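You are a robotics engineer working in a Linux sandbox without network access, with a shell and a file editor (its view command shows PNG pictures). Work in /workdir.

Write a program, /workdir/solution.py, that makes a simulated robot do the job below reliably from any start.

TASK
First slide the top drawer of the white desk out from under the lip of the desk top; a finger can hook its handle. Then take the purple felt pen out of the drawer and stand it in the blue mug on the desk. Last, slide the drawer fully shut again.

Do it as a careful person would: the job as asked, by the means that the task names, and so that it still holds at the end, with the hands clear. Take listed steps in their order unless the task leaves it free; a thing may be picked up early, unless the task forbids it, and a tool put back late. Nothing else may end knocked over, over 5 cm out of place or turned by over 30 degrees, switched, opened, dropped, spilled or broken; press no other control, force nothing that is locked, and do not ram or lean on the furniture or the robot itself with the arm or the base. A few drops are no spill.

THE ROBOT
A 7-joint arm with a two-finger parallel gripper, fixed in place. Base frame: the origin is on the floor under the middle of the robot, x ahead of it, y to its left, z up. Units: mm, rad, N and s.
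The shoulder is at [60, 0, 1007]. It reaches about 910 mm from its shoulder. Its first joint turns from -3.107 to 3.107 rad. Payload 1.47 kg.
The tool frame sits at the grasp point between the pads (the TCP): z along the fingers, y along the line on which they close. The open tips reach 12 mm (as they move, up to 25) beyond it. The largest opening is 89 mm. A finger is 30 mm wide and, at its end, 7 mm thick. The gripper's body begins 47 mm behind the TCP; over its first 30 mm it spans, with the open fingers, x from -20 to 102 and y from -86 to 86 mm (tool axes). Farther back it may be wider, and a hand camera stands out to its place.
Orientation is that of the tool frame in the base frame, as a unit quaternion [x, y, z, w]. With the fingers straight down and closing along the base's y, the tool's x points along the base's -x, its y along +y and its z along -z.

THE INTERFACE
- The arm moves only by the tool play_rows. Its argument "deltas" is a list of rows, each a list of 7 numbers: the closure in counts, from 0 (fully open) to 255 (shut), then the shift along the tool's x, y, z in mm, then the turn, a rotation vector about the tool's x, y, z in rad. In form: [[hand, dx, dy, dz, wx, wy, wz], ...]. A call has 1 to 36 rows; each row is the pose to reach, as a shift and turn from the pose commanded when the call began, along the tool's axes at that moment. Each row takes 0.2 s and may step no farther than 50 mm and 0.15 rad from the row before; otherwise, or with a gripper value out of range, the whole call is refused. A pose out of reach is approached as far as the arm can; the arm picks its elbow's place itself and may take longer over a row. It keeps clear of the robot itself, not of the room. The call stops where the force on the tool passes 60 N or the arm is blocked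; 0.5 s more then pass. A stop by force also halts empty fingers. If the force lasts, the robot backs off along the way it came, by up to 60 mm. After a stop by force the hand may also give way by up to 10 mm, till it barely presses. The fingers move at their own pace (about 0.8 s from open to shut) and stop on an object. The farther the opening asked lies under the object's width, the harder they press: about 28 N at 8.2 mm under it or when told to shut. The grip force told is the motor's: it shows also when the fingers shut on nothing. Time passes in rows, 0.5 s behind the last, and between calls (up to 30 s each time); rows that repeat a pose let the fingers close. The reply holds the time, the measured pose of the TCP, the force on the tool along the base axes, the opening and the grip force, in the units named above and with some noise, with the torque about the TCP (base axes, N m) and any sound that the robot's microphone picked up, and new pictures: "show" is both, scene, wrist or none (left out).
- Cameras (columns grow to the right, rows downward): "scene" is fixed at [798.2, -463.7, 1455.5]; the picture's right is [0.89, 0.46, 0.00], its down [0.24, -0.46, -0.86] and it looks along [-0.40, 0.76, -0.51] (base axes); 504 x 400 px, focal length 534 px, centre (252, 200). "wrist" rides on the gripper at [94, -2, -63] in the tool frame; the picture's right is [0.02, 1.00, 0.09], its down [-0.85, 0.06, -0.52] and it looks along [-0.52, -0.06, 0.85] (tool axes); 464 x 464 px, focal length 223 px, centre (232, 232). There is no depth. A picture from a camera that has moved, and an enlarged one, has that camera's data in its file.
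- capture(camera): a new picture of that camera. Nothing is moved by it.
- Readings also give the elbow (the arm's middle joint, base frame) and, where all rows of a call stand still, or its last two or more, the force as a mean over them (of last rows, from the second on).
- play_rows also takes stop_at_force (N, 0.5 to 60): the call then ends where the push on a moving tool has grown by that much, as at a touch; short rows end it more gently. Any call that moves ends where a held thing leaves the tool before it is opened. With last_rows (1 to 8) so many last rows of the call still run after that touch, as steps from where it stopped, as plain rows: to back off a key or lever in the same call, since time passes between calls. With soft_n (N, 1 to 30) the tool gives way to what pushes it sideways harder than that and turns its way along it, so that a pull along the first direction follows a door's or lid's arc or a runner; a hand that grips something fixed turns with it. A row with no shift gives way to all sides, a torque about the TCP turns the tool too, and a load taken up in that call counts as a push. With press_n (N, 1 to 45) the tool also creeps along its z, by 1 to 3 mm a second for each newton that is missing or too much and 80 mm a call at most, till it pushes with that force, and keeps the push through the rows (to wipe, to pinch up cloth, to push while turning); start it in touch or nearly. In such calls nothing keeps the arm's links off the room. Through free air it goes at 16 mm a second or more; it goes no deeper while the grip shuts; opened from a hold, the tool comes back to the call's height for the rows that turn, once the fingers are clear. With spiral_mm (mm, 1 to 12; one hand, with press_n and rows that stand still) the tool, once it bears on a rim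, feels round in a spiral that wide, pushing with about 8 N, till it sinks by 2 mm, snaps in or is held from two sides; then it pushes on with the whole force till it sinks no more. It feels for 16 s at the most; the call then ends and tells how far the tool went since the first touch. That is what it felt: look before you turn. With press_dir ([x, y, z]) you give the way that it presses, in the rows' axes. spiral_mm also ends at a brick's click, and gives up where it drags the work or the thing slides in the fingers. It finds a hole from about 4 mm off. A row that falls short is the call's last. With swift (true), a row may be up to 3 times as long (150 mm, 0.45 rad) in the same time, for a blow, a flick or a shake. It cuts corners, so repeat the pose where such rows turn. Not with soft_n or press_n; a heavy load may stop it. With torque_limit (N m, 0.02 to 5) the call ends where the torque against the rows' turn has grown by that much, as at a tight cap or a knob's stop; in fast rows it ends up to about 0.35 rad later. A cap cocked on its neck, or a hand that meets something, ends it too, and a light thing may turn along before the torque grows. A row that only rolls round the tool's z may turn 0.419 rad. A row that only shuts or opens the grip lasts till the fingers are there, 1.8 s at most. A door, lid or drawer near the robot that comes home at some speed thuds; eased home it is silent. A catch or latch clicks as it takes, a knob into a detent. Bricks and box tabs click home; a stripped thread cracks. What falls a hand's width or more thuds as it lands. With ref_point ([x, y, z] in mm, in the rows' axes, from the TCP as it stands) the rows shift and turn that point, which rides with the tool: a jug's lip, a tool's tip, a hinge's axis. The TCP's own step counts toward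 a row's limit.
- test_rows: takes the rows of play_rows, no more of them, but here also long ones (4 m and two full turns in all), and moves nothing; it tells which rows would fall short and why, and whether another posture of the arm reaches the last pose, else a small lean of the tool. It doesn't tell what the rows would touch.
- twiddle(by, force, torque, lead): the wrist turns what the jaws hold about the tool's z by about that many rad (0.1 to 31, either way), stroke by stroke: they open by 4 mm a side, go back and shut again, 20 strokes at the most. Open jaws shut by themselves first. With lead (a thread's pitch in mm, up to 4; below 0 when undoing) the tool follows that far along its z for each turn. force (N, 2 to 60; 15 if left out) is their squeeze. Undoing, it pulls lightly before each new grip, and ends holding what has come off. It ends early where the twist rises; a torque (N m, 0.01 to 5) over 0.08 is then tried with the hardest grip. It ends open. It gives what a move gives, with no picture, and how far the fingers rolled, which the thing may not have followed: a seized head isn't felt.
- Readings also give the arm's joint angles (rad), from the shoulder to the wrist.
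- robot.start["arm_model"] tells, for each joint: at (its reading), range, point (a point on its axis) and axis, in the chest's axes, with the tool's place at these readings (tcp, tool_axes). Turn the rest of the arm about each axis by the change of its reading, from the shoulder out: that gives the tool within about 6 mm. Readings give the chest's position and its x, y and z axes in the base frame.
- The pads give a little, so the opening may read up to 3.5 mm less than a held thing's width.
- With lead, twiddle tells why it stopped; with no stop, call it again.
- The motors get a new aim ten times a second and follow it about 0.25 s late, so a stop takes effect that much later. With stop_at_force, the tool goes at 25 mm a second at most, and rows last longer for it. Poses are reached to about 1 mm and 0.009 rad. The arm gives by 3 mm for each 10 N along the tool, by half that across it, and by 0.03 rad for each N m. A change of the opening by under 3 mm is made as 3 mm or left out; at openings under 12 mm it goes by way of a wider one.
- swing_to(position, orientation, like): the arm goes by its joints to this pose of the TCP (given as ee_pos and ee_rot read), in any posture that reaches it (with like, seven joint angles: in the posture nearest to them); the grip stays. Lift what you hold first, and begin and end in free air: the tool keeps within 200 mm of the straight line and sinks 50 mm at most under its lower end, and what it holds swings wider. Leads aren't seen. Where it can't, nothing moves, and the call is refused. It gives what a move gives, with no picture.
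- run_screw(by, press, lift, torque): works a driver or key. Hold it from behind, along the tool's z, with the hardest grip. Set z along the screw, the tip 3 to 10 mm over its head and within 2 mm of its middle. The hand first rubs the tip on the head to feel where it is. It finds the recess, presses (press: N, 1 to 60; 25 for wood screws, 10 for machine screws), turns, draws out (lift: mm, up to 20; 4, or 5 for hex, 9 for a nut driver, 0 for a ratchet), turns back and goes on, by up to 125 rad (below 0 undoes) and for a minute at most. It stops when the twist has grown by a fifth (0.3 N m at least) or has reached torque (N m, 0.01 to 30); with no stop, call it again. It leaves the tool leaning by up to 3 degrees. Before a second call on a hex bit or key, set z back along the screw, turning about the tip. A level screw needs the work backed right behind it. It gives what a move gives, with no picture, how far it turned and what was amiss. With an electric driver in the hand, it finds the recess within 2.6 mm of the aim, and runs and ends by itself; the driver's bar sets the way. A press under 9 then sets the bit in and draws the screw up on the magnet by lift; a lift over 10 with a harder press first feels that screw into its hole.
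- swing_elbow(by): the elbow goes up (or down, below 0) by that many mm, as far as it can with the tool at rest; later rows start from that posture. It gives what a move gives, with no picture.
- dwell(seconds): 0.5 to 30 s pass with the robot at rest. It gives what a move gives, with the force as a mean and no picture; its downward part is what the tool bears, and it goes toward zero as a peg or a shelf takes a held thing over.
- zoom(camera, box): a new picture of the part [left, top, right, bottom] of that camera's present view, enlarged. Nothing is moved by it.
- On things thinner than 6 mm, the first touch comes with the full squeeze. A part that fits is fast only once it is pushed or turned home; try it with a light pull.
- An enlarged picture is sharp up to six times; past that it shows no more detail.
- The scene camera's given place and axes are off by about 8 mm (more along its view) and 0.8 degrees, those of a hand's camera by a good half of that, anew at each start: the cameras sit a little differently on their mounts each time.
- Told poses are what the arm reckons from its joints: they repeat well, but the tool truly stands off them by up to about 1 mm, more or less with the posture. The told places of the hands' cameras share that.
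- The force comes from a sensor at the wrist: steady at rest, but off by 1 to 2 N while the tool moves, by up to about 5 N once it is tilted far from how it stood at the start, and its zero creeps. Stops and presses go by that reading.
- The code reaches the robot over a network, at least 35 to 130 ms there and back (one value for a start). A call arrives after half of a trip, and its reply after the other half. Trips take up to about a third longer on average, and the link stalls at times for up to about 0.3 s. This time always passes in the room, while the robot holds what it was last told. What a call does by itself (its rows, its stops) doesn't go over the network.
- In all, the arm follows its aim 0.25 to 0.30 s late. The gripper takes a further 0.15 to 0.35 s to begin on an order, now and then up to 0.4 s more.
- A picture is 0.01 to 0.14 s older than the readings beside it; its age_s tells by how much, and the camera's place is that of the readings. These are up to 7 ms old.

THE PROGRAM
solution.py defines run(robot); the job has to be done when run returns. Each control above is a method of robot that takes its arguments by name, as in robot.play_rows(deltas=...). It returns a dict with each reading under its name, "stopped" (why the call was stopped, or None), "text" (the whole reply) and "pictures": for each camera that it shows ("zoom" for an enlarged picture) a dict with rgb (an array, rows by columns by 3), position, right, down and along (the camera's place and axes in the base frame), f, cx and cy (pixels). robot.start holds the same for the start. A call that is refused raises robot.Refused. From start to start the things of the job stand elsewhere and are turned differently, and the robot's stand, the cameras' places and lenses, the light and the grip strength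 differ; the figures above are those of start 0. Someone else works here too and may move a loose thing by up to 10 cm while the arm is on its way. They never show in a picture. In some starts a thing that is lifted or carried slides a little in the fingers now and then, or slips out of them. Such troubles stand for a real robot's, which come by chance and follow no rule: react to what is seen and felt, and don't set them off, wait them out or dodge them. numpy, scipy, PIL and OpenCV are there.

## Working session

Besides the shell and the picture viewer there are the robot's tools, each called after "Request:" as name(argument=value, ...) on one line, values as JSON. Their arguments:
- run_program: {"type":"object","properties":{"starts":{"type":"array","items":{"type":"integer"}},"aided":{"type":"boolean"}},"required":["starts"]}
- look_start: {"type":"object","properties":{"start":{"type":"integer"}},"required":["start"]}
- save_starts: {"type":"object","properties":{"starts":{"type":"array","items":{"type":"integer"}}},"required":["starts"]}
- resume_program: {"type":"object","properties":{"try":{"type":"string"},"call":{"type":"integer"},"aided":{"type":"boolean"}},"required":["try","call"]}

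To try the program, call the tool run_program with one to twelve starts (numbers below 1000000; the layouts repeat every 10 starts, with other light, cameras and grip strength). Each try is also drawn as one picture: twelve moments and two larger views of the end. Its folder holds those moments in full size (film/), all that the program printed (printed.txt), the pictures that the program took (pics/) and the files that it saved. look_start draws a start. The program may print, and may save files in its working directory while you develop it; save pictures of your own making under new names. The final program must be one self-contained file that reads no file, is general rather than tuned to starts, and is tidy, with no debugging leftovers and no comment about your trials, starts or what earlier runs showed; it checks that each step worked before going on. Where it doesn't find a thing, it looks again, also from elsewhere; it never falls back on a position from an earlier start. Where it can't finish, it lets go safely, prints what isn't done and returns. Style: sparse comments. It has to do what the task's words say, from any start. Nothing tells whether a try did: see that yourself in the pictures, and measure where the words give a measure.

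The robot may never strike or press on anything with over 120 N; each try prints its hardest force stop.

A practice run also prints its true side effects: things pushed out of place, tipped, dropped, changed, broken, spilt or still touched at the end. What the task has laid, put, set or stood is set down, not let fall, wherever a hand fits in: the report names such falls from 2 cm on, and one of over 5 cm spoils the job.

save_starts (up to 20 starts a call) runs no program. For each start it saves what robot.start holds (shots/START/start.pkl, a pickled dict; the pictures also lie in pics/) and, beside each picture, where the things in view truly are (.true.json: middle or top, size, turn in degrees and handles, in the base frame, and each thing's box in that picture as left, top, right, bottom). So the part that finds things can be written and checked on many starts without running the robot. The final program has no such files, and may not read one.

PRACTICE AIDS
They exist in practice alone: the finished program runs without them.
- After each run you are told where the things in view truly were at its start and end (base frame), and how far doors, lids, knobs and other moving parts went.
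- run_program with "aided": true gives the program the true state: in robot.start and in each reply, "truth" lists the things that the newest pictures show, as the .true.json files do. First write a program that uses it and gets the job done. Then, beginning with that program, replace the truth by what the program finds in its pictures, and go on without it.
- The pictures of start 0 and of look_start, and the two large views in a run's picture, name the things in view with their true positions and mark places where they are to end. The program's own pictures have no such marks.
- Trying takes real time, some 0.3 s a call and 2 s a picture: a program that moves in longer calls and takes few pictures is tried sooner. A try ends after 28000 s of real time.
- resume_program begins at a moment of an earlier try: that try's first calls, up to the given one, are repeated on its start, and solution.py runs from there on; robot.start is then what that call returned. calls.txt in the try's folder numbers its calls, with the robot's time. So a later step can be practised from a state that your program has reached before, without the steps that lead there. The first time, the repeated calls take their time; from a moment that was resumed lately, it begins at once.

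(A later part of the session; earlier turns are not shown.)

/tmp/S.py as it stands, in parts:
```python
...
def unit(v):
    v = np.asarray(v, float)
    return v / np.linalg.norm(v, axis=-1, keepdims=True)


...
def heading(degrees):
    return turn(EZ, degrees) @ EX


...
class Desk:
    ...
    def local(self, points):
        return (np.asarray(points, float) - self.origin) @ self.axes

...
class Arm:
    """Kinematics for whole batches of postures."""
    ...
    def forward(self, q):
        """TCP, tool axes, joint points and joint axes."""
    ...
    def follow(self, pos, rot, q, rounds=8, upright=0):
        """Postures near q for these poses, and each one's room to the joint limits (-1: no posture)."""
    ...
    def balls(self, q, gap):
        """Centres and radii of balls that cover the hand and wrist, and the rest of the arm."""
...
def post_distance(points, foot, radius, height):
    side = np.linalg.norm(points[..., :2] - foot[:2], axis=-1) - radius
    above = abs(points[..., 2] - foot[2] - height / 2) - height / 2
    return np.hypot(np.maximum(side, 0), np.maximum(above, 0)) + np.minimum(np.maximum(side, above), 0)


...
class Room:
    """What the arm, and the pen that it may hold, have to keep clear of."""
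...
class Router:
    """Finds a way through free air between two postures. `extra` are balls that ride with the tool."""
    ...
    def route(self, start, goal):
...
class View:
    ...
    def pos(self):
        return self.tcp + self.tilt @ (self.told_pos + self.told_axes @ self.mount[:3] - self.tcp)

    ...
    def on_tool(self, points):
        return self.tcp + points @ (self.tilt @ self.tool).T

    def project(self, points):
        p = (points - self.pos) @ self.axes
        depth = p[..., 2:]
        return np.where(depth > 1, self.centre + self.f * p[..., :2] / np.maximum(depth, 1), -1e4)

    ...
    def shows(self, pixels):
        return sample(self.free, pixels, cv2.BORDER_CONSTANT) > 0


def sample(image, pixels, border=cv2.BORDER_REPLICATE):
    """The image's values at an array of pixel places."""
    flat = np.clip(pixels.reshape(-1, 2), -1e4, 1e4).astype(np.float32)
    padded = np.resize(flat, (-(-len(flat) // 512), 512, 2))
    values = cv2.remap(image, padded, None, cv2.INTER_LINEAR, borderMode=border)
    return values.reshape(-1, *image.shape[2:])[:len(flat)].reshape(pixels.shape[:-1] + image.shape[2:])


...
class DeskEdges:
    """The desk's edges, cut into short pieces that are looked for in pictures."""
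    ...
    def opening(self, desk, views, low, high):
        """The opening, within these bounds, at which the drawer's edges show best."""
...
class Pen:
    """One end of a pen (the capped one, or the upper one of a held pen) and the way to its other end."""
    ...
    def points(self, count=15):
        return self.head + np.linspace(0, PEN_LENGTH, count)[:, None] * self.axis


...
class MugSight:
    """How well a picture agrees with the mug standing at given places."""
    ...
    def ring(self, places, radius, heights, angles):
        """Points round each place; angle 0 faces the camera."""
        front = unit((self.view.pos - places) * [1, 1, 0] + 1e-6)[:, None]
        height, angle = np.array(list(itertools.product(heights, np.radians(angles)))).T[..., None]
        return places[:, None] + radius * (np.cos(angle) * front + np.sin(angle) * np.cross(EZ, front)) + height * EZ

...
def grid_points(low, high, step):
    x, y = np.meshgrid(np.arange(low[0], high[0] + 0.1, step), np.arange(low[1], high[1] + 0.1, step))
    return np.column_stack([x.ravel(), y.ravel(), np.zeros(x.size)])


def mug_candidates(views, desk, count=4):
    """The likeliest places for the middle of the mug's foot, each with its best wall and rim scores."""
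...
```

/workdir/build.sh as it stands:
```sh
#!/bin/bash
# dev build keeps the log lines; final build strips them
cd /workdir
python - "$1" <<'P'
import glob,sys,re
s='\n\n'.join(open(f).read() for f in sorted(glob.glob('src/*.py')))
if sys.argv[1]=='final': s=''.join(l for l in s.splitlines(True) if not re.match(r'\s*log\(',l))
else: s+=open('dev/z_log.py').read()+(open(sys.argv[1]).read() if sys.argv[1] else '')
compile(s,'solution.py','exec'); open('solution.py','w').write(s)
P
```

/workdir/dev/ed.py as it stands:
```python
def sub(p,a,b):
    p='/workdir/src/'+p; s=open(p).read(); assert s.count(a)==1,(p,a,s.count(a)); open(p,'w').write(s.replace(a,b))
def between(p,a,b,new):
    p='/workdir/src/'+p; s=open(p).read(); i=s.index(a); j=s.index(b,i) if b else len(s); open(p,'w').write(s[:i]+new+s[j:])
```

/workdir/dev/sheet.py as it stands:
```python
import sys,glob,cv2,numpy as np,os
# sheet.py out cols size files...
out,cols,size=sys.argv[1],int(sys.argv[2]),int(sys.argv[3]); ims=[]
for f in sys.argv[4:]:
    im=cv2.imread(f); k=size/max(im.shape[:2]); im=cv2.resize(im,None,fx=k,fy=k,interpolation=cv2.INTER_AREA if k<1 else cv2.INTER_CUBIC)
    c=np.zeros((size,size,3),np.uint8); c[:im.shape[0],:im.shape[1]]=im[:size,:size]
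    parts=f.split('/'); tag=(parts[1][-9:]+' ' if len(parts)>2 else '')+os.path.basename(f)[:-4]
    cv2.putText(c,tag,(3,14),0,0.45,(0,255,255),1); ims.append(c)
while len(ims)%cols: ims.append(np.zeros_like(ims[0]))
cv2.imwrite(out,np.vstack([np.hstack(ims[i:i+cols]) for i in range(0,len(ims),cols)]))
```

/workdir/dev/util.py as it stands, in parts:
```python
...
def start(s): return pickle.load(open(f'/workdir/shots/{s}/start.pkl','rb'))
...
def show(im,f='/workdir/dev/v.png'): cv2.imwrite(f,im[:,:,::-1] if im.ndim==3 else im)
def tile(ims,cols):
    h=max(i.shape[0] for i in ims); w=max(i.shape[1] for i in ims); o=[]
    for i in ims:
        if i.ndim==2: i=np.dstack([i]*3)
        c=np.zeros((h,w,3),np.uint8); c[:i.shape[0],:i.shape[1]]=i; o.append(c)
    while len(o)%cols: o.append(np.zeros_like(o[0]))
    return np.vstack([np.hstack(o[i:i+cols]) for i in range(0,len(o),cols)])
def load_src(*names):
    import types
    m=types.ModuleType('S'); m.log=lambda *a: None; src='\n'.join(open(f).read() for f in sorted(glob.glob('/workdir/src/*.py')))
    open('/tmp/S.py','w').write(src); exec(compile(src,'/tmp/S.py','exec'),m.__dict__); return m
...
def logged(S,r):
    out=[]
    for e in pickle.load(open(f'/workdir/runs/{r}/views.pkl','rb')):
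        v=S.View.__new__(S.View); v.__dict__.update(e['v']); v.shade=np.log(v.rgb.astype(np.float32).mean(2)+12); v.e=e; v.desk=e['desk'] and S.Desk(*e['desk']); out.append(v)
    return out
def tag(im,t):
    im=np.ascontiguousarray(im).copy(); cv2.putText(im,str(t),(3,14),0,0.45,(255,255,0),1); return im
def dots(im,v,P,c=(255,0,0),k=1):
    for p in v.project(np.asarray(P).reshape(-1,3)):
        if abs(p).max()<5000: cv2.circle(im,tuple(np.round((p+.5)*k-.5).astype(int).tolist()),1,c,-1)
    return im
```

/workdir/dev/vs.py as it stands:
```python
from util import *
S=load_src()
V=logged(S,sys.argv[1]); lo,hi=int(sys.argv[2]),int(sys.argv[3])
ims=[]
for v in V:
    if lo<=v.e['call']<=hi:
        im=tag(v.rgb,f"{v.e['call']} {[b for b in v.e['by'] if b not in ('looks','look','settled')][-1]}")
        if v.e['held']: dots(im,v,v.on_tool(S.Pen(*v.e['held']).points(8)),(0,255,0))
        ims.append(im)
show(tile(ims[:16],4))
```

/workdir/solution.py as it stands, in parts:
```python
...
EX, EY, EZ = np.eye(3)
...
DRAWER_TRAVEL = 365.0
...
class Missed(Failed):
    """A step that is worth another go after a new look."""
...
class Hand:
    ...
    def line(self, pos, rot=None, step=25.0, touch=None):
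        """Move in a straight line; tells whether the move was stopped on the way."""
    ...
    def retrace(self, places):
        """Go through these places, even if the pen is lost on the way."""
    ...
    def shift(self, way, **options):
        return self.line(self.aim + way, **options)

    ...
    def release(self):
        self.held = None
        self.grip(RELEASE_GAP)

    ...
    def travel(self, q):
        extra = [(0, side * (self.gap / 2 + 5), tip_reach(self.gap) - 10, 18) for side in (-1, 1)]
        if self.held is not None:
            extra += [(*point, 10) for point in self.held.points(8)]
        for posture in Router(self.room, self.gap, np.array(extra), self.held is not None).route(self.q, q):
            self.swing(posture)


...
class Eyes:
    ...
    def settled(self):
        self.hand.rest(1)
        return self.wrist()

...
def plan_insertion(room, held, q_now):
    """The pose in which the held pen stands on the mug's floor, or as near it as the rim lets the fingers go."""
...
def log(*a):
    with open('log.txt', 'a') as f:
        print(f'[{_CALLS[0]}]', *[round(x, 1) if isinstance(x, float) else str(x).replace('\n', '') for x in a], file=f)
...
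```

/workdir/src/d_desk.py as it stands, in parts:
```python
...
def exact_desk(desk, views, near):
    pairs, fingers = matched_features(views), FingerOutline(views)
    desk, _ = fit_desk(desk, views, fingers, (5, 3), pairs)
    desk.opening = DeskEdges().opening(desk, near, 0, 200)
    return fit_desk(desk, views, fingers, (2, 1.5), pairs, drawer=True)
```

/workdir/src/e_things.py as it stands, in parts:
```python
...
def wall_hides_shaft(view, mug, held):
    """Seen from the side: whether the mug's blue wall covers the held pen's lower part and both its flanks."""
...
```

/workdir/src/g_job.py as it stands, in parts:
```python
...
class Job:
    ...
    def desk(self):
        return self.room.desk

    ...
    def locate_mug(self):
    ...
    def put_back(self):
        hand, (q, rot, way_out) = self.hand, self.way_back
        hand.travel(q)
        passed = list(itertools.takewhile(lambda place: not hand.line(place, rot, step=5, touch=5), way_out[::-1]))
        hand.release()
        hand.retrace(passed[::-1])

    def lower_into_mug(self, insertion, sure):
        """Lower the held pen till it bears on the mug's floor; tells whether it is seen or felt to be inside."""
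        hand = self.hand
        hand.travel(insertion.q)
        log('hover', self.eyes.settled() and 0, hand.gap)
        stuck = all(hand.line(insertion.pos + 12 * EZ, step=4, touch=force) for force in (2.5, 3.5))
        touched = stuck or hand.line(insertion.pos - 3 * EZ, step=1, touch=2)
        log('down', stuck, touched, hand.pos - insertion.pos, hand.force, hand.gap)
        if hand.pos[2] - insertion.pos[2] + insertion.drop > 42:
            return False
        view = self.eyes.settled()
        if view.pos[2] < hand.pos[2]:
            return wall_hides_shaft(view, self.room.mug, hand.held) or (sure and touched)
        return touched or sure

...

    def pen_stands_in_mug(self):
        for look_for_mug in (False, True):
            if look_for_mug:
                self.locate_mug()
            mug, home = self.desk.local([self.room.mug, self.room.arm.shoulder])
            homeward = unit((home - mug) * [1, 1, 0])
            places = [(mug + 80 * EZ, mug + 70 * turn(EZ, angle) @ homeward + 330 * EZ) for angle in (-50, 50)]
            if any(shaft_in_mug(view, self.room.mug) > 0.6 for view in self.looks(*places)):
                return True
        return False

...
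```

```bash
cd /workdir && python dev/brief.py '023_*' | sed 's/; the commanded pose is now the measured one//; s/mug.*pull/pull/' | cut -c1-700; cat > dev/t_in.py <<'E'
from util import *
S=load_src(); ims=[]; np.set_printoptions(precision=2,suppress=True)
for r in [r for a in sys.argv[1:] for r in sorted(glob.glob('/workdir/runs/'+a))]:
    V=[v for v in logged(S,r.split('/')[-1]) if 'lower_into_mug' in v.e['by']]
    for v in V:
        m=v.e['mug']; s=S.MugSight(v,v.desk)
        im=dots(tag(v.rgb,r[-6:]+' '+str(v.e['call'])),v,s.ring(m[None],39,[95],range(0,360,15)),(255,0,0))
        ims.append(dots(im,v,v.on_tool(S.Pen(*v.e['held']).points(2)),(0,255,0)))
show(cv2.resize(tile(ims[:15],5),None,fx=.62,fy=.62,interpolation=cv2.INTER_AREA))
E
python dev/t_in.py 023_start213 023_start217
```

```text
023_start200 pull 350/2N; pen -32,-68 [1,7,12,0,1]; again 1; fl 1.3; g 11.1; mug 719,345 6.8/5.8; OFFSET [45.7 8.7 0. ]; down FF -2.6; wall 0.5; mug 720,345 6.9/5.0; down FT 0.7; wall 7.3; shaft 10.0; measured -1.0
023_start201 pull 370/7N; pen 78,-95 [1,18,12,0,1]; again 1; fl 1.1; g 11.2; mug 660,410 5.8/5.7; OFFSET [69.8 -4.1 0. ]; down TT 18.1; wall -0.4; mug 660,410 4.3/6.0; down FT 7.2; wall 6.0; shaft 10.0; SOUND heard: thud; measured 0.5
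023_start203 pull 256/5N; pen -55,-190 [1,29,0,8,-1]; again 1; fl 2.0; fl 1.5; g 11.6; mug 292,681 6.5/5.9; OFFSET [11.1 -56.3 0. ]; down FF -3.2; mug 292,683 7.2/5.9; down FF -2.8; mug 291,683 6.4/6.2; down FF -3.1; shaft 10.0; measured -0.5
023_start205 pull 370/1N; pen 183,-201 [0,7,22,0,1]; again 1; fl 2.0; g 11.2; mug 763,411 7.6/5.3; OFFSET [41.8 -27.2 0. ]; down TT 79.8; mug 763,410 7.4/5.5; down FT 0.7; wall 5.9; shaft 10.0; measured -1.0
023_start206 pull 287/20N; mug 789,-428 8.5/4.2; pen -17,-21 [1,18,0,-8,-1]; again 1; fl 2.7; fl 2.2; g 11.6; mug 786,-427 7.2/5.1; OFFSET [39. -45.9 0. ]; down FF -3.5; mug 785,-426 6.3/5.7; down FT 0.1; shaft 10.0; measured -1.0
023_start207 pull 370/19N; pen -82,-283 [0,7,12,0,-1]; again 1; fl 1.7; g 11.3; mug 646,580 6.9/5.7; OFFSET [-11. 66.3 0. ]; down FF -3.1; mug 646,579 6.7/5.6; down FT 0.4; shaft 10.0; measured -0.5
023_start209 pull 335/5N; pen -4,-30 [0,29,12,-4,1]; again 1; fl 0.9; fl 0.8; g 11.2; mug 569,-397 6.4/5.9; OFFSET [-13.9 -32.9 0. ]; down TT 90.9; mug 570,-397 6.5/5.9; down FT 3.8; wall 7.5; shaft 9.7; SOUND heard: thud; measured -1.5
023_start213 pull 256/8N; pen -55,-189 [1,29,0,8,-1]; again 1; fl 1.8; fl 1.3; g 11.6; mug 291,680 6.6/5.7; OFFSET [-47.2 -65.7 0. ]; down FT -2.6; shaft 1.5; shaft 1.4; mug 384,716 7.6/4.9; shaft 2.7; shaft 2.8; pen 83,84 [0,7,12,0,1]; again 2; fl 1.8; g 11.2; mug 383,715 6.4/5.3; down FT 1.7; wall 4.4; shaft 9.8; measured -0.5
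023_start216 pull 288/2N; pen -17,-24 [1,18,0,-8,-1]; again 1; fl 1.5; fl 1.0; g 11.5; mug 786,-425 7.5/5.3; OFFSET [-43.9 59.2 0. ]; down FF -3.1; mug 786,-425 8.2/4.9; down FT -0.4; shaft 10.0; measured 0.0
023_start217 pull 369/3N; pen -83,-282 [0,7,12,0,-1]; again 2; fl 1.6; g 11.2; mug 646,580 6.8/4.9; OFFSET [51.8 -63.7 0. ]; down FF -2.3; mug 642,582 6.5/5.4; down TT 92.8; mug 643,582 6.8/5.1; down TT 93.4; pen -84,-283 [0,7,12,0,1]; again 1; fl 1.4; g 11.2; mug 642,583 6.6/5.1; down FT 1.9; wall 7.4; shaft 10.0; measured -0.5
```

View /workdir/dev/v.png

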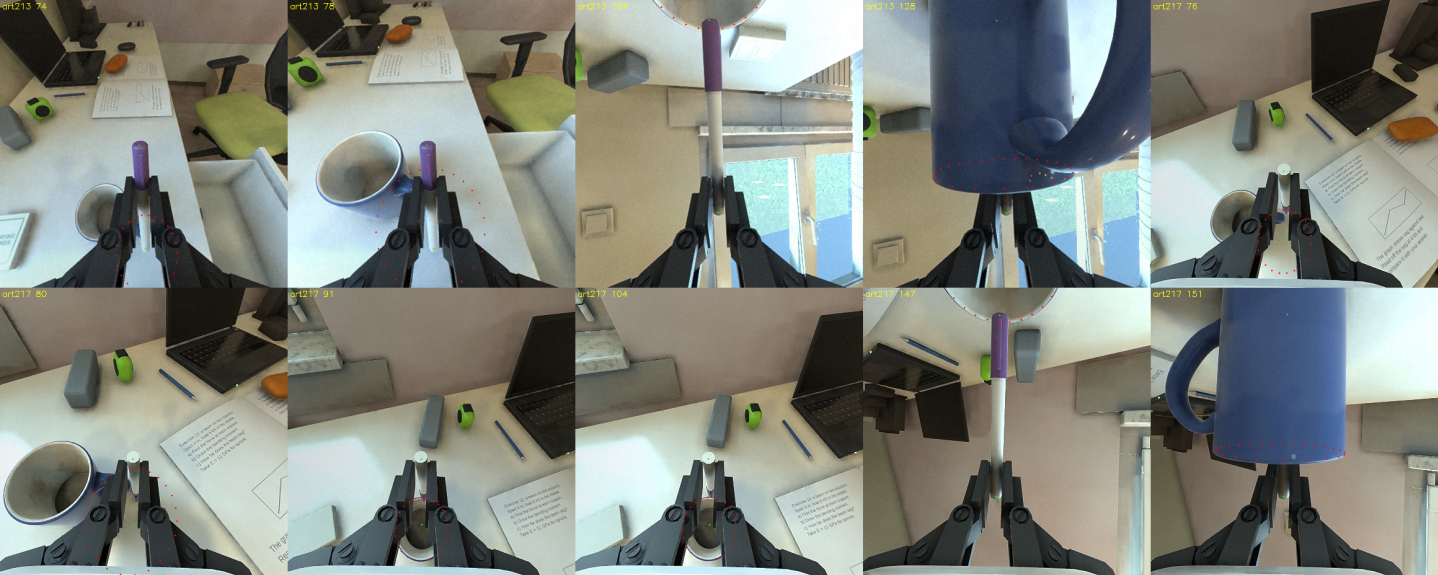

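```bash
cd /workdir && grep -E "TRUTH|down|shaft" runs/023_start213/log.txt | sed "s/('top desk drawer', [0-9.-]*)//" | cut -c1-150 | sed -n '10,28p'; python - <<'E'
import sys; sys.path.insert(0,'dev')
from util import *
S=load_src()
V=[v for v in logged(S,'023_start213') if 78<=v.e['call']<=104]
show(cv2.resize(tile([tag(v.rgb,v.e['call']) for v in V[:5]],5),None,fx=.6,fy=.6,interpolation=cv2.INTER_AREA))
E
```

```text
[45] TRUTH 10 [, ('felt pen', [136.0, 344.0, 520.0]), ('mug', [284.0, 663.0, 798.0]), ('felt pen', [286.0, 427.0, 520.0]), ('felt pen', [286.0, 464.0,
[49] TRUTH 10 [, ('felt pen', [136.0, 344.0, 520.0]), ('mug', [284.0, 663.0, 798.0]), ('felt pen', [132.0, 424.0, 520.0]), ('felt pen', [286.0, 427.0,
[54] TRUTH 9 [, ('felt pen', [136.0, 344.0, 520.0]), ('mug', [284.0, 663.0, 798.0]), ('felt pen', [132.0, 424.0, 520.0]), ('felt pen', [133.0, 463.0, 
[60] TRUTH 8 [, ('felt pen', [136.0, 344.0, 520.0]), ('mug', [284.0, 663.0, 798.0]), ('felt pen', [132.0, 424.0, 520.0]), ('felt pen', [133.0, 463.0, 
[66] TRUTH 10 [, ('felt pen', [176.0, 379.0, 787.0]), ('mug', [284.0, 663.0, 798.0]), ('felt pen', [132.0, 424.0, 520.0]), ('felt pen', [286.0, 427.0,
[70] TRUTH 5 [, ('felt pen', [170.0, 573.0, 994.0]), ('mug', [284.0, 663.0, 798.0])]
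[74] TRUTH 5 [, ('felt pen', [272.0, 615.0, 933.0]), ('mug', [284.0, 663.0, 798.0])]
[76] down False True [-0.6 -0.1 -2.6] [ 0.9  1.4 -0.6] 11.6
[78] TRUTH 5 [, ('felt pen', [253.0, 614.0, 825.0]), ('mug', [285.0, 664.0, 798.0])]
[84] TRUTH 5 [, ('felt pen', [264.0, 593.0, 756.0]), ('mug', [381.0, 697.0, 798.0])]
[84] shaft 1.5499831
[87] TRUTH 5 [, ('felt pen', [264.0, 593.0, 756.0]), ('mug', [381.0, 697.0, 798.0])]
[87] shaft 1.3926731
[90] TRUTH 4 [, ('felt pen', [264.0, 593.0, 756.0]), ('mug', [381.0, 697.0, 798.0])]
[93] TRUTH 5 [, ('felt pen', [264.0, 593.0, 756.0]), ('mug', [381.0, 697.0, 798.0])]
[93] shaft 2.668259
[96] TRUTH 6 [, ('felt pen', [264.0, 593.0, 756.0]), ('mug', [381.0, 697.0, 798.0])]
[96] shaft 2.8488832
[99] TRUTH 5 [, ('felt pen', [264.0, 593.0, 756.0]), ('mug', [381.0, 697.0, 798.0])]
```

View /workdir/dev/v.png

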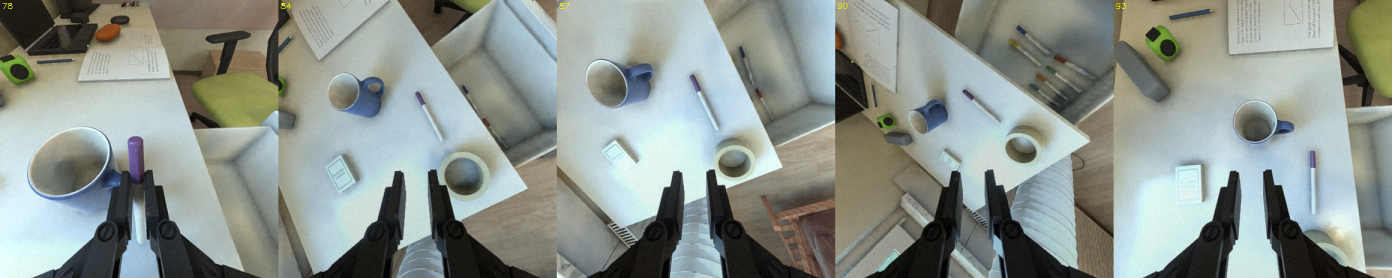

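```bash
cd /workdir && sed -n '76,85p' runs/023_start213/calls.txt; ls runs/023_start213/ runs/023_start213/film; python - <<'E'
import sys; sys.path.insert(0,'dev')
from util import *
S=load_src(); np.set_printoptions(precision=2,suppress=True,linewidth=200)
V={v.e['call']:v for v in logged(S,'023_start213')}
a,b=V[78],V[84]; arm=S.Arm(start(13)); room=S.Room(arm); room.desk=a.desk; room.mug=a.e['mug']
p=a.tcp-40*a.tool[:,2]+82*S.EZ; q0=arm.follow(p[None],a.tool[None],a.e['q'][None])[0][0]
extra=np.array([(0,s*14,14,18) for s in(-1,1)],float)
r=S.Router(room,19,extra,False).route(q0,b.e['q']); print(q0,r)
true=np.array([292,681,a.desk.origin[2]])
for u,w in zip([q0]+r,r):
    q=np.linspace(u,w,12); (h,hr),(l,lr)=arm.balls(q,19)
    print(a.desk.local(arm.forward(q)[0]).round().T); print((S.post_distance(h,true,39,95)-hr).min(1).round())
V=logged(S,'017_start58302')
for v in V[:16]:
    if v.desk: print(v.e['call'],[(p.round(),round(w,2),round(r,2)) for p,w,r in S.mug_candidates([v],V[10].desk,1)])
E
```

```text
76 128.8 s play_rows
77 129.6 s play_rows
78 129.8 s capture
79 131.4 s play_rows
80 133.6 s play_rows
81 134.8 s play_rows
82 136.4 s swing_to
83 137.2 s play_rows
84 137.3 s capture
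85 138.6 s swing_to
runs/023_start213/:
calls.txt
film
film.png
log.txt
pics
printed.txt
solution.py
views.pkl

runs/023_start213/film:
00_0s.png
01_15s.png
02_42s.png
03_54s.png
04_72s.png
05_94s.png
06_112s.png
07_134s.png
08_161s.png
09_178s.png
10_210s.png
11_244s.png
[ 1.67  0.66  0.02  1.46 -1.16  1.45  2.13] [array([ 1.63,  0.7 ,  0.  ,  1.09, -0.57,  1.51,  2.28])]
[[-43. -44. -46. -49. -53. -57. -62. -67. -73. -80. -86. -94.]
 [110. 110. 110. 111. 111. 113. 114. 116. 119. 121. 124. 128.]
 [202. 204. 206. 207. 209. 211. 214. 216. 219. 223. 227. 231.]]
[132. 135. 138. 141. 145. 149. 154. 159. 164. 170. 177. 184.]
18 [(array([667., 141., 756.]), np.float64(0.54), np.float64(0.62))]
21 [(array([669., 142., 756.]), np.float64(0.76), np.float64(0.53))]
24 [(array([667., 141., 756.]), np.float64(0.62), np.float64(0.56))]
47 [(array([416., 285., 756.]), np.float64(0.0), np.float64(0.0))]
51 [(array([459., 286., 756.]), np.float64(0.06), np.float64(0.0))]
56 [(array([416., 285., 756.]), np.float64(0.0), np.float64(0.0))]
62 [(array([416., 285., 756.]), np.float64(0.0), np.float64(0.0))]
68 [(array([667., 141., 756.]), np.float64(0.23), np.float64(0.62))]
71 [(array([711.,  86., 756.]), np.float64(0.29), np.float64(0.12))]
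74 [(array([647.,  92., 756.]), np.float64(0.05), np.float64(0.0))]
78 [(array([416., 285., 756.]), np.float64(0.0), np.float64(0.0))]
```

```bash
cd /workdir && python dev/sheet.py dev/v.png 3 504 runs/023_start213/film/06_112s.png runs/023_start213/film/07_134s.png runs/023_start213/film/08_161s.png
```

```text
(no output)
```

View /workdir/dev/v.png

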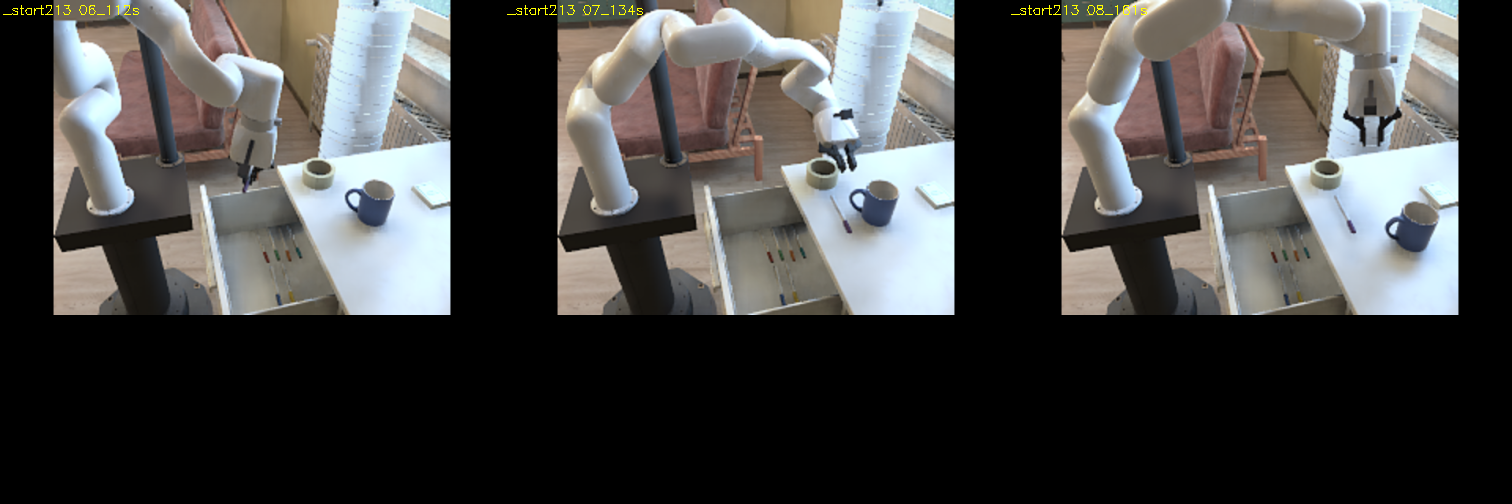

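```bash
cd /workdir && cat > dev/t_dark.py <<'E'
from util import *
S=load_src(); np.set_printoptions(precision=2,suppress=True)
for r in [r for a in sys.argv[1:] for r in sorted(glob.glob('/workdir/runs/'+a))]:
    out=[]
    for v in logged(S,r.split('/')[-1]):
        if 'lower_into_mug' in v.e['by'] and v.pos[2]>v.tcp[2]:
            m=v.e['mug']; foot=v.on_tool(S.Pen(*v.e['held']).points(2))[1]
            if foot[2]>m[2]+60: continue
            back=S.unit((v.pos-foot)*[1,1,0]); P=foot+np.arange(12,30,2)[:,None]*back
            ring=v.project(m+np.array([S.heading(a)*d for a in range(0,360,15) for d in (110,140)])); ring=ring[v.shows(ring)]
            out.append(f"{v.e['call']}: {np.median(S.sample(v.shade,v.project(P)))-np.median(S.sample(v.shade,ring)):.2f}")
    if out: print(r.split('/')[-1],out)
E
python dev/t_dark.py '016_*' '017_*' '021_*' '022_*' '023_*'; cat > dev/t_op.py <<'E'
from util import *
S=load_src()
for r in [r for a in sys.argv[1:] for r in sorted(glob.glob('/workdir/runs/'+a))]:
    V=logged(S,r.split('/')[-1]); near=[v for v in V if 'find_desk' in v.e['by'] and 'look' in v.e['by']]; D=[v for v in V if 'find_pen' in v.e['by']][0].desk
    print(r[-7:],S.DeskEdges().opening(D,near,0,200),S.DeskEdges().opening(D,near,0,375),end=' | ')
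E
python dev/t_op.py '017_*' '021_*' '023_*'
```

```text
016_start16 ['83: -0.14']
016_start17 ['86: -1.30']
016_start18 ['83: -1.62']
017_start129987 ['80: -1.02']
017_start66018 ['80: -1.10']
017_start846 ['80: -0.25']
021_start268853 ['100: -0.75', '113: -0.81']
021_start724985 ['96: -1.75']
021_start799936 ['80: -0.22']
021_start968127 ['80: -1.19']
022_start102 ['115: -1.70']
022_start117 ['211: -1.23', '226: -1.25']
023_start203 ['78: -0.55', '90: -1.12', '103: -1.34']
023_start206 ['95: -0.96', '108: -0.21']
023_start207 ['81: -0.04', '93: -1.67']
023_start213 ['78: -1.42']
023_start216 ['79: 0.12', '91: -0.19']
023_start217 ['80: -0.25']
t129987 0.0 0.0 | start13 71.0 71.0 | t271830 0.5 0.5 | t312655 36.5 36.5 | rt31413 71.0 71.0 | art4721 46.0 46.0 | t503529 0.0 0.0 | rt58302 0.5 0.5 | rt66018 1.0 1.0 | art7734 30.5 30.5 | tart846 51.0 51.0 | rt90413 71.0 71.0 | t268853 70.5 70.5 | t376951 46.0 46.0 | rt55372 0.0 0.0 | rt58302 0.0 0.0 | t654159 0.5 0.5 | t684704 30.5 30.5 | t724985 36.5 36.5 | t778820 0.5 0.5 | t799936 51.0 51.0 | t883388 1.0 1.0 | t945662 0.5 0.5 | t968127 1.0 1.0 | tart200 0.5 0.5 | tart201 46.5 46.5 | tart203 70.5 70.5 | tart205 36.5 36.5 | tart206 51.0 51.0 | tart207 0.0 0.0 | tart209 1.0 1.0 | tart213 70.5 70.5 | tart216 51.5 51.5 | tart217 0.0 0.0 | 
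```

```bash
cd /workdir && cat > dev/t_dark.py <<'E'
from util import *
S=load_src(); np.set_printoptions(precision=2,suppress=True); ims=[]
NEG={('203',78),('206',95),('207',81),('213',78),('216',79),('217',80)}
for r in [r for a in sys.argv[1:] for r in sorted(glob.glob('/workdir/runs/'+a))]:
    for v in logged(S,r.split('/')[-1]):
        if 'lower_into_mug' in v.e['by'] and v.pos[2]>v.tcp[2]:
            m=v.e['mug']; foot=v.on_tool(S.Pen(*v.e['held']).points(2))[1]
            if foot[2]>m[2]+60: continue
            G=S.grid_points((-120,-120),(120,120),2); d=np.linalg.norm(G,axis=1); px=v.project(m+G+95*S.EZ); sh=S.sample(v.shade,px); ok=v.shows(px)
            ins=sh[ok&(d<33)]-np.median(sh[ok&(d>50)&(d<90)]); neg=(r.split('start')[-1],v.e['call']) in NEG
            print(r.split('/')[-1],v.e['call'],'NEG' if neg else '',len(ins),np.percentile(ins,[25,50,75,90]) if len(ins) else '')
            if neg or r.endswith('6'): ims.append(dots(tag(v.rgb,r[-6:]+f" {v.e['call']} {neg}"),v,(m+G+95*S.EZ)[ok&(d<33)][::7])[130:,60:400])
show(tile(ims[:12],4))
E
python dev/t_dark.py '016_*' '017_*' '021_*' '022_*' '023_*'
```

```text
016_start16 83  26 [-1.6  -0.53 -0.45 -0.41]
016_start17 86  57 [-1.27 -1.13 -0.36 -0.16]
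016_start18 83  56 [-1.68 -1.59 -0.33 -0.3 ]
017_start129987 80  49 [-1.27 -1.08 -0.55 -0.34]
017_start66018 80  54 [-1.83 -1.79 -0.47 -0.41]
017_start846 80  6 [-1.33 -0.69 -0.67 -0.66]
021_start268853 100  36 [-2.09 -0.86 -0.77 -0.35]
021_start268853 113  36 [-2.07 -0.85 -0.79 -0.35]
021_start724985 96  52 [-1.64 -1.59 -0.9  -0.79]
021_start799936 80  4 [-1.74 -1.58 -1.45 -1.39]
021_start968127 80  64 [-1.74 -1.62 -0.55 -0.38]
022_start102 115  62 [-2.18 -1.78 -1.11 -0.89]
022_start117 211  47 [-1.47 -1.38 -1.19 -0.38]
022_start117 226  45 [-1.45 -1.37 -1.21 -0.36]
023_start203 78 NEG 44 [-0.86 -0.54 -0.26 -0.24]
023_start203 90  41 [-1.07 -0.98 -0.9  -0.67]
023_start203 103  45 [-1.9  -0.96 -0.9  -0.68]
023_start206 95 NEG 10 [-0.55 -0.38 -0.29 -0.27]
023_start206 108  5 [-0.83 -0.82 -0.81 -0.81]
023_start207 81 NEG 25 [-0.1  -0.07 -0.03  0.  ]
023_start207 93  56 [-1.62 -1.41 -0.46 -0.21]
023_start213 78 NEG 51 [-0.06  0.01  0.04  0.05]
023_start216 79 NEG 7 [-0.14 -0.04 -0.01  0.03]
023_start216 91  1 [-0.63 -0.63 -0.63 -0.63]
023_start217 80 NEG 52 [-0.37 -0.27 -0.13 -0.06]
```

View /workdir/dev/v.png

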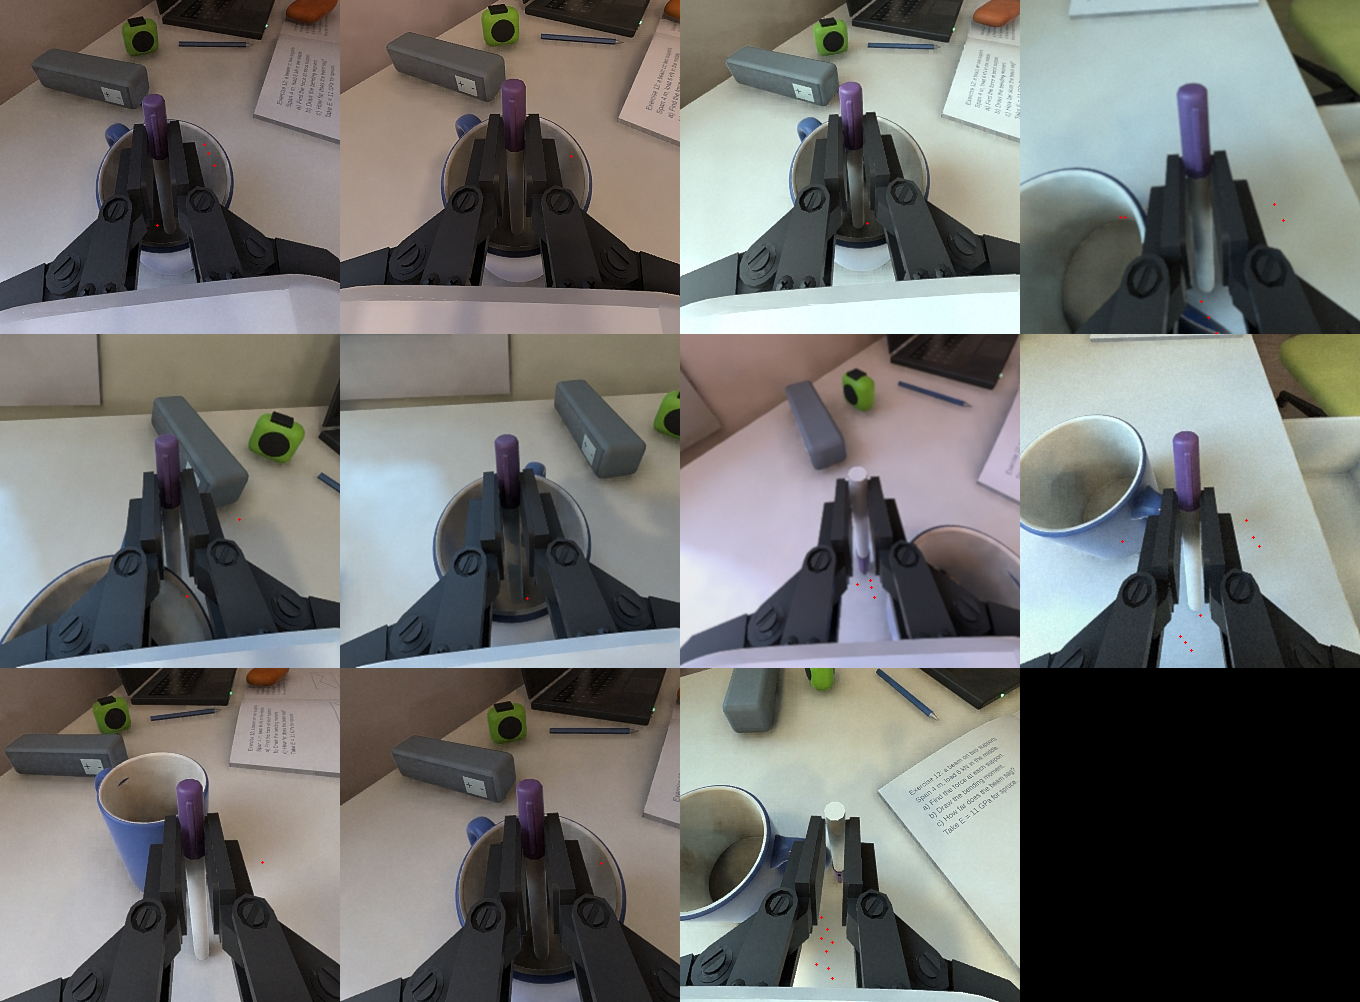

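```bash
cd /workdir && cat > dev/t_dark.py <<'E'
from util import *
S=load_src(); np.set_printoptions(precision=2,suppress=True)
NEG={('203',78),('206',95),('207',81),('213',78),('216',79),('217',80)}; out={True:[],False:[]}
for r in [r for a in sys.argv[1:] for r in sorted(glob.glob('/workdir/runs/'+a))]:
    for v in logged(S,r.split('/')[-1]):
        if 'lower_into_mug' in v.e['by'] and v.pos[2]>v.tcp[2]:
            m=v.e['mug']; foot=v.on_tool(S.Pen(*v.e['held']).points(2))[1]
            if foot[2]>m[2]+60: continue
            near=S.sample(v.shade,v.project(foot+S.grid_points((-10,-10),(10,10),1)))
            px=v.project(foot+S.grid_points((-160,-160),(160,160),10)); desk=S.sample(v.shade,px[v.shows(px)])
            out[(r.split('start')[-1],v.e['call']) in NEG].append(np.percentile(near,95)-np.percentile(desk,60))
print('in ',np.sort(out[False])); print('out',np.sort(out[True]))
E
python dev/t_dark.py '016_*' '017_*' '021_*' '022_*' '023_*'
```

```text
in  [-1.41 -1.35 -1.32 -1.31 -1.14 -1.12 -1.12 -1.12 -1.11 -1.1  -1.1  -1.09
 -1.06 -1.03 -1.02 -0.95 -0.94 -0.93 -0.92]
out [-0.61 -0.36 -0.29 -0.09  0.1   0.22]
```

```bash
cd /workdir/dev && python - <<'E'
from ed import *
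s=open('../src/e_things.py').read()
if 'def foot_in_shade' not in s:
    open('../src/e_things.py','w').write(s+'''

def foot_in_shade(view, held):
    """Seen from above: whether it is as dark round the held pen's foot as it is inside the mug."""
    foot = view.on_tool(held.points(2))[1]
    near, far = (view.project(foot + grid_points((-reach, -reach), (reach, reach), reach / 12)) for reach in (10, 160))
    near, far = sample(view.shade, near), sample(view.shade, far[view.shows(far)])
    log('shade', 10 * (np.percentile(near, 95) - np.percentile(far, 60)))
    return np.percentile(near, 95) < np.percentile(far, 60) - 0.75
''')
between('g_job.py','    def lower_into_mug','    def pen_stands_in_mug','''    def lower_into_mug(self, insertion):
        """Lower the held pen; tells whether it got well below the rim, and whether it ended as it should."""
        hand = self.hand
        hand.travel(insertion.q)
        log('hover', self.eyes.settled() and 0, hand.gap)
        stuck = all(hand.line(insertion.pos + 12 * EZ, step=4, touch=force) for force in (2.5, 3.5))
        touched = stuck or hand.line(insertion.pos - 3 * EZ, step=1, touch=2)
        log('down', stuck, touched, hand.pos - insertion.pos, hand.force, hand.gap)
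        return hand.pos[2] - insertion.pos[2] + insertion.drop < 42, touched or insertion.drop > 0

    def pen_is_inside(self, felt, mug_unmoved):
        view, held = self.eyes.settled(), self.hand.held
        if felt and mug_unmoved:
            return True
        if view.pos[2] < view.tcp[2]:
            return wall_hides_shaft(view, self.room.mug, held)
        return foot_in_shade(view, held) and (felt or mug_unmoved)

    def stand_in_mug(self):
        hand, room, deep = self.hand, self.room, True
        for attempt in range(3):
            before = room.mug
            self.locate_mug()
            mug_unmoved = attempt > 0 and np.linalg.norm(room.mug - before) < 6
            insertion = plan_insertion(room, hand.held, hand.q)
            log('insertion', room.mug, insertion)
            if insertion is None or (mug_unmoved and not deep):
                break
            deep, felt = self.lower_into_mug(insertion)
            if deep and self.pen_is_inside(felt, mug_unmoved):
                hand.release()
                hand.shift(-40 * hand.aim_rot[:, 2] + 12 * EZ, step=6)
                hand.shift(70 * EZ)
                return
            hand.retrace([insertion.above])
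        self.put_back()
        raise Missed("held that way, the pen did not go into the mug")

''')
s=open('../src/d_desk.py').read()
open('../src/d_desk.py','w').write(s.replace('opening(desk, near, 0, 200)','opening(desk, near, 0, DRAWER_TRAVEL + 10)'))
E
cat > /workdir/dev/i_open.py <<'E'

_run2 = run
def run(robot):
    robot.start = {**robot.start, **robot.play_rows(deltas=[[0] * 7] * 5)}
    _run2(robot)
E
cd /workdir && ./build.sh dev/i_open.py && grep -c foot_in_shade solution.py
```

```text
2
```

Request:
resume_program(try="017_start58302", call=101)

```text
start 58302: the program ran to its end; ended at 307 s after 72 calls; force stops 0; side effects: none; picture: runs/024_start58302/film.png
truly, at the start (base frame, mm): top desk drawer middle [695.0, 257.0, 586.0], slid to 0.0 (shut 0.0, open 374.0); mug middle [667.0, 122.0, 804.0], turned -87.0 degrees
truly, at the end (base frame, mm): top desk drawer middle [456.0, 48.0, 586.0], slid to 317.6 (shut 0.0, open 374.0); felt pen middle [313.0, 34.0, 526.0], turned -67.0 degrees; mug middle [737.0, 67.0, 804.0], turned -86.0 degrees; packing tape roll middle [574.0, 292.0, 780.0], turned 89.0 degrees
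truly, parts that move: top desk drawer slides from 0 (shut) to 374 (open) mm: 0 at the start, 0 to 317.6 on the way, 317.6 at the end; middle desk drawer slides from 0 (shut) to 374 (open) mm: 0 at the start, 0 to 0 on the way, 0 at the end; left chair armrest slides from -30 (shut) to 30 (open) mm: -0.1 at the start, -0.1 to -0.1 on the way, -0.1 at the end
Not done: opening the drawer and the steps after it (the desk was not found).
```

```bash
cd /workdir && grep share runs/024_start58302/log.txt | awk '{printf "%s ",$0} NR%5==0{print ""}' | sed 's/share//g' | cut -c1-200 | head -14; cat dev/t_desk.py; python dev/vs.py 024_start58302 0 26; python - <<'E'
import cv2
im=cv2.imread('/workdir/dev/v.png'); cv2.imwrite('/workdir/dev/v.png',cv2.resize(im,None,fx=.65,fy=.65,interpolation=cv2.INTER_AREA))
E
```

```text
[15]  [69. 27.] [80 36] [15]  [68. 27.] [80 36] [15]  [71. 27.] [80 36] [15]  [29.  7.] [61  7] [15]  [30.  8.] [62  8] 
[15]  [30.  8.] [62  8] [15]  [39.  9.] [67 37] [15]  [39.  9.] [67 37] [15]  [39.  9.] [67 37] [15]  [58.  7.] [66 38] 
[15]  [57.  7.] [66 38] [15]  [57.  7.] [66 38] [15]  [63. 25.] [84 35] [15]  [60. 25.] [84 36] [15]  [11.  9.] [71 36] 
[24]  [140.  61.] [151  85] [24]  [162.  69.] [266 120] [38]  [177.  86.] [190 112] [38]  [177.  85.] [190 112] [38]  [177.  86.] [190 112] 
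[38]  [93. 33.] [174  34] [38]  [93. 33.] [174  34] [38]  [92. 33.] [174  34] [38]  [68. 31.] [146  93] [38]  [71. 31.] [146  93] 
[38]  [71. 30.] [146  94] [38]  [121.  16.] [136 111] [38]  [120.  22.] [137 111] [38]  [123.  17.] [136 111] [38]  [31.  9.] [165  33] 
[38]  [27. 12.] [163  33] [38]  [26. 10.] [163  33] [47]  [247. 116.] [261 161] [47]  [279. 129.] [471 217] [61]  [271. 120.] [286 197] 
[61]  [273. 120.] [286 197] [61]  [273. 122.] [286 197] [61]  [124.  53.] [227  55] [61]  [125.  53.] [227  55] [61]  [123.  53.] [227  55] 
[61]  [192.  46.] [207 204] [61]  [190.  45.] [207 204] [61]  [191.  47.] [207 204] [61]  [36. 13.] [213  52] [61]  [37. 18.] [210  53] 
[61]  [37. 20.] [211  53] [61]  [27. 25.] [237  56] [61]  [29. 29.] [232  58] [61]  [30. 28.] [233  56] [70]  [343. 155.] [359 246] 
[70]  [396. 175.] [659 332] 
from util import *
import time, multiprocessing as mp, os
S=load_src()
np.set_printoptions(precision=1,suppress=True,linewidth=200)
def one(r):
    s=int(r.split('start')[-1]); T=true_desk(S,s)
    V=[v for v in logged(S,r) if 'find_desk' in v.e['by'] or v.e['call']==1][:8]
    sc=S.View(pic(sorted(glob.glob(f'/workdir/runs/{r}/pics/*scene.png'))[1]))
    L=[]; S.log=lambda *a: L.append(a)
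    V[0].mount[:]=0; t=time.time(); d,sh=S.rough_desk(V[:5],sc); t1=time.time()-t
    c=[round(float(np.sqrt(np.prod(l[1]/(l[2]+[15,5])))),2) for l in L]
    e,sh2=S.exact_desk(d,V,V[5:])
    return f"{r:14s} {c} rough {T.local(d.origin)} {d.yaw-T.yaw:.1f} {sh:.2f} | exact {T.local(e.origin)} {e.yaw-T.yaw:.1f} op {e.opening-T.opening:.1f} {sh2:.2f} {L[-1][1:]} t {t1:.0f} {time.time()-t-t1:.0f}".replace('array','')
R=[r.split('/')[-1] for a in sys.argv[1:] for r in sorted(glob.glob('/workdir/runs/'+a))]
with mp.Pool(2) as p:
    for o in p.imap(one,R): print(o,flush=True)
```

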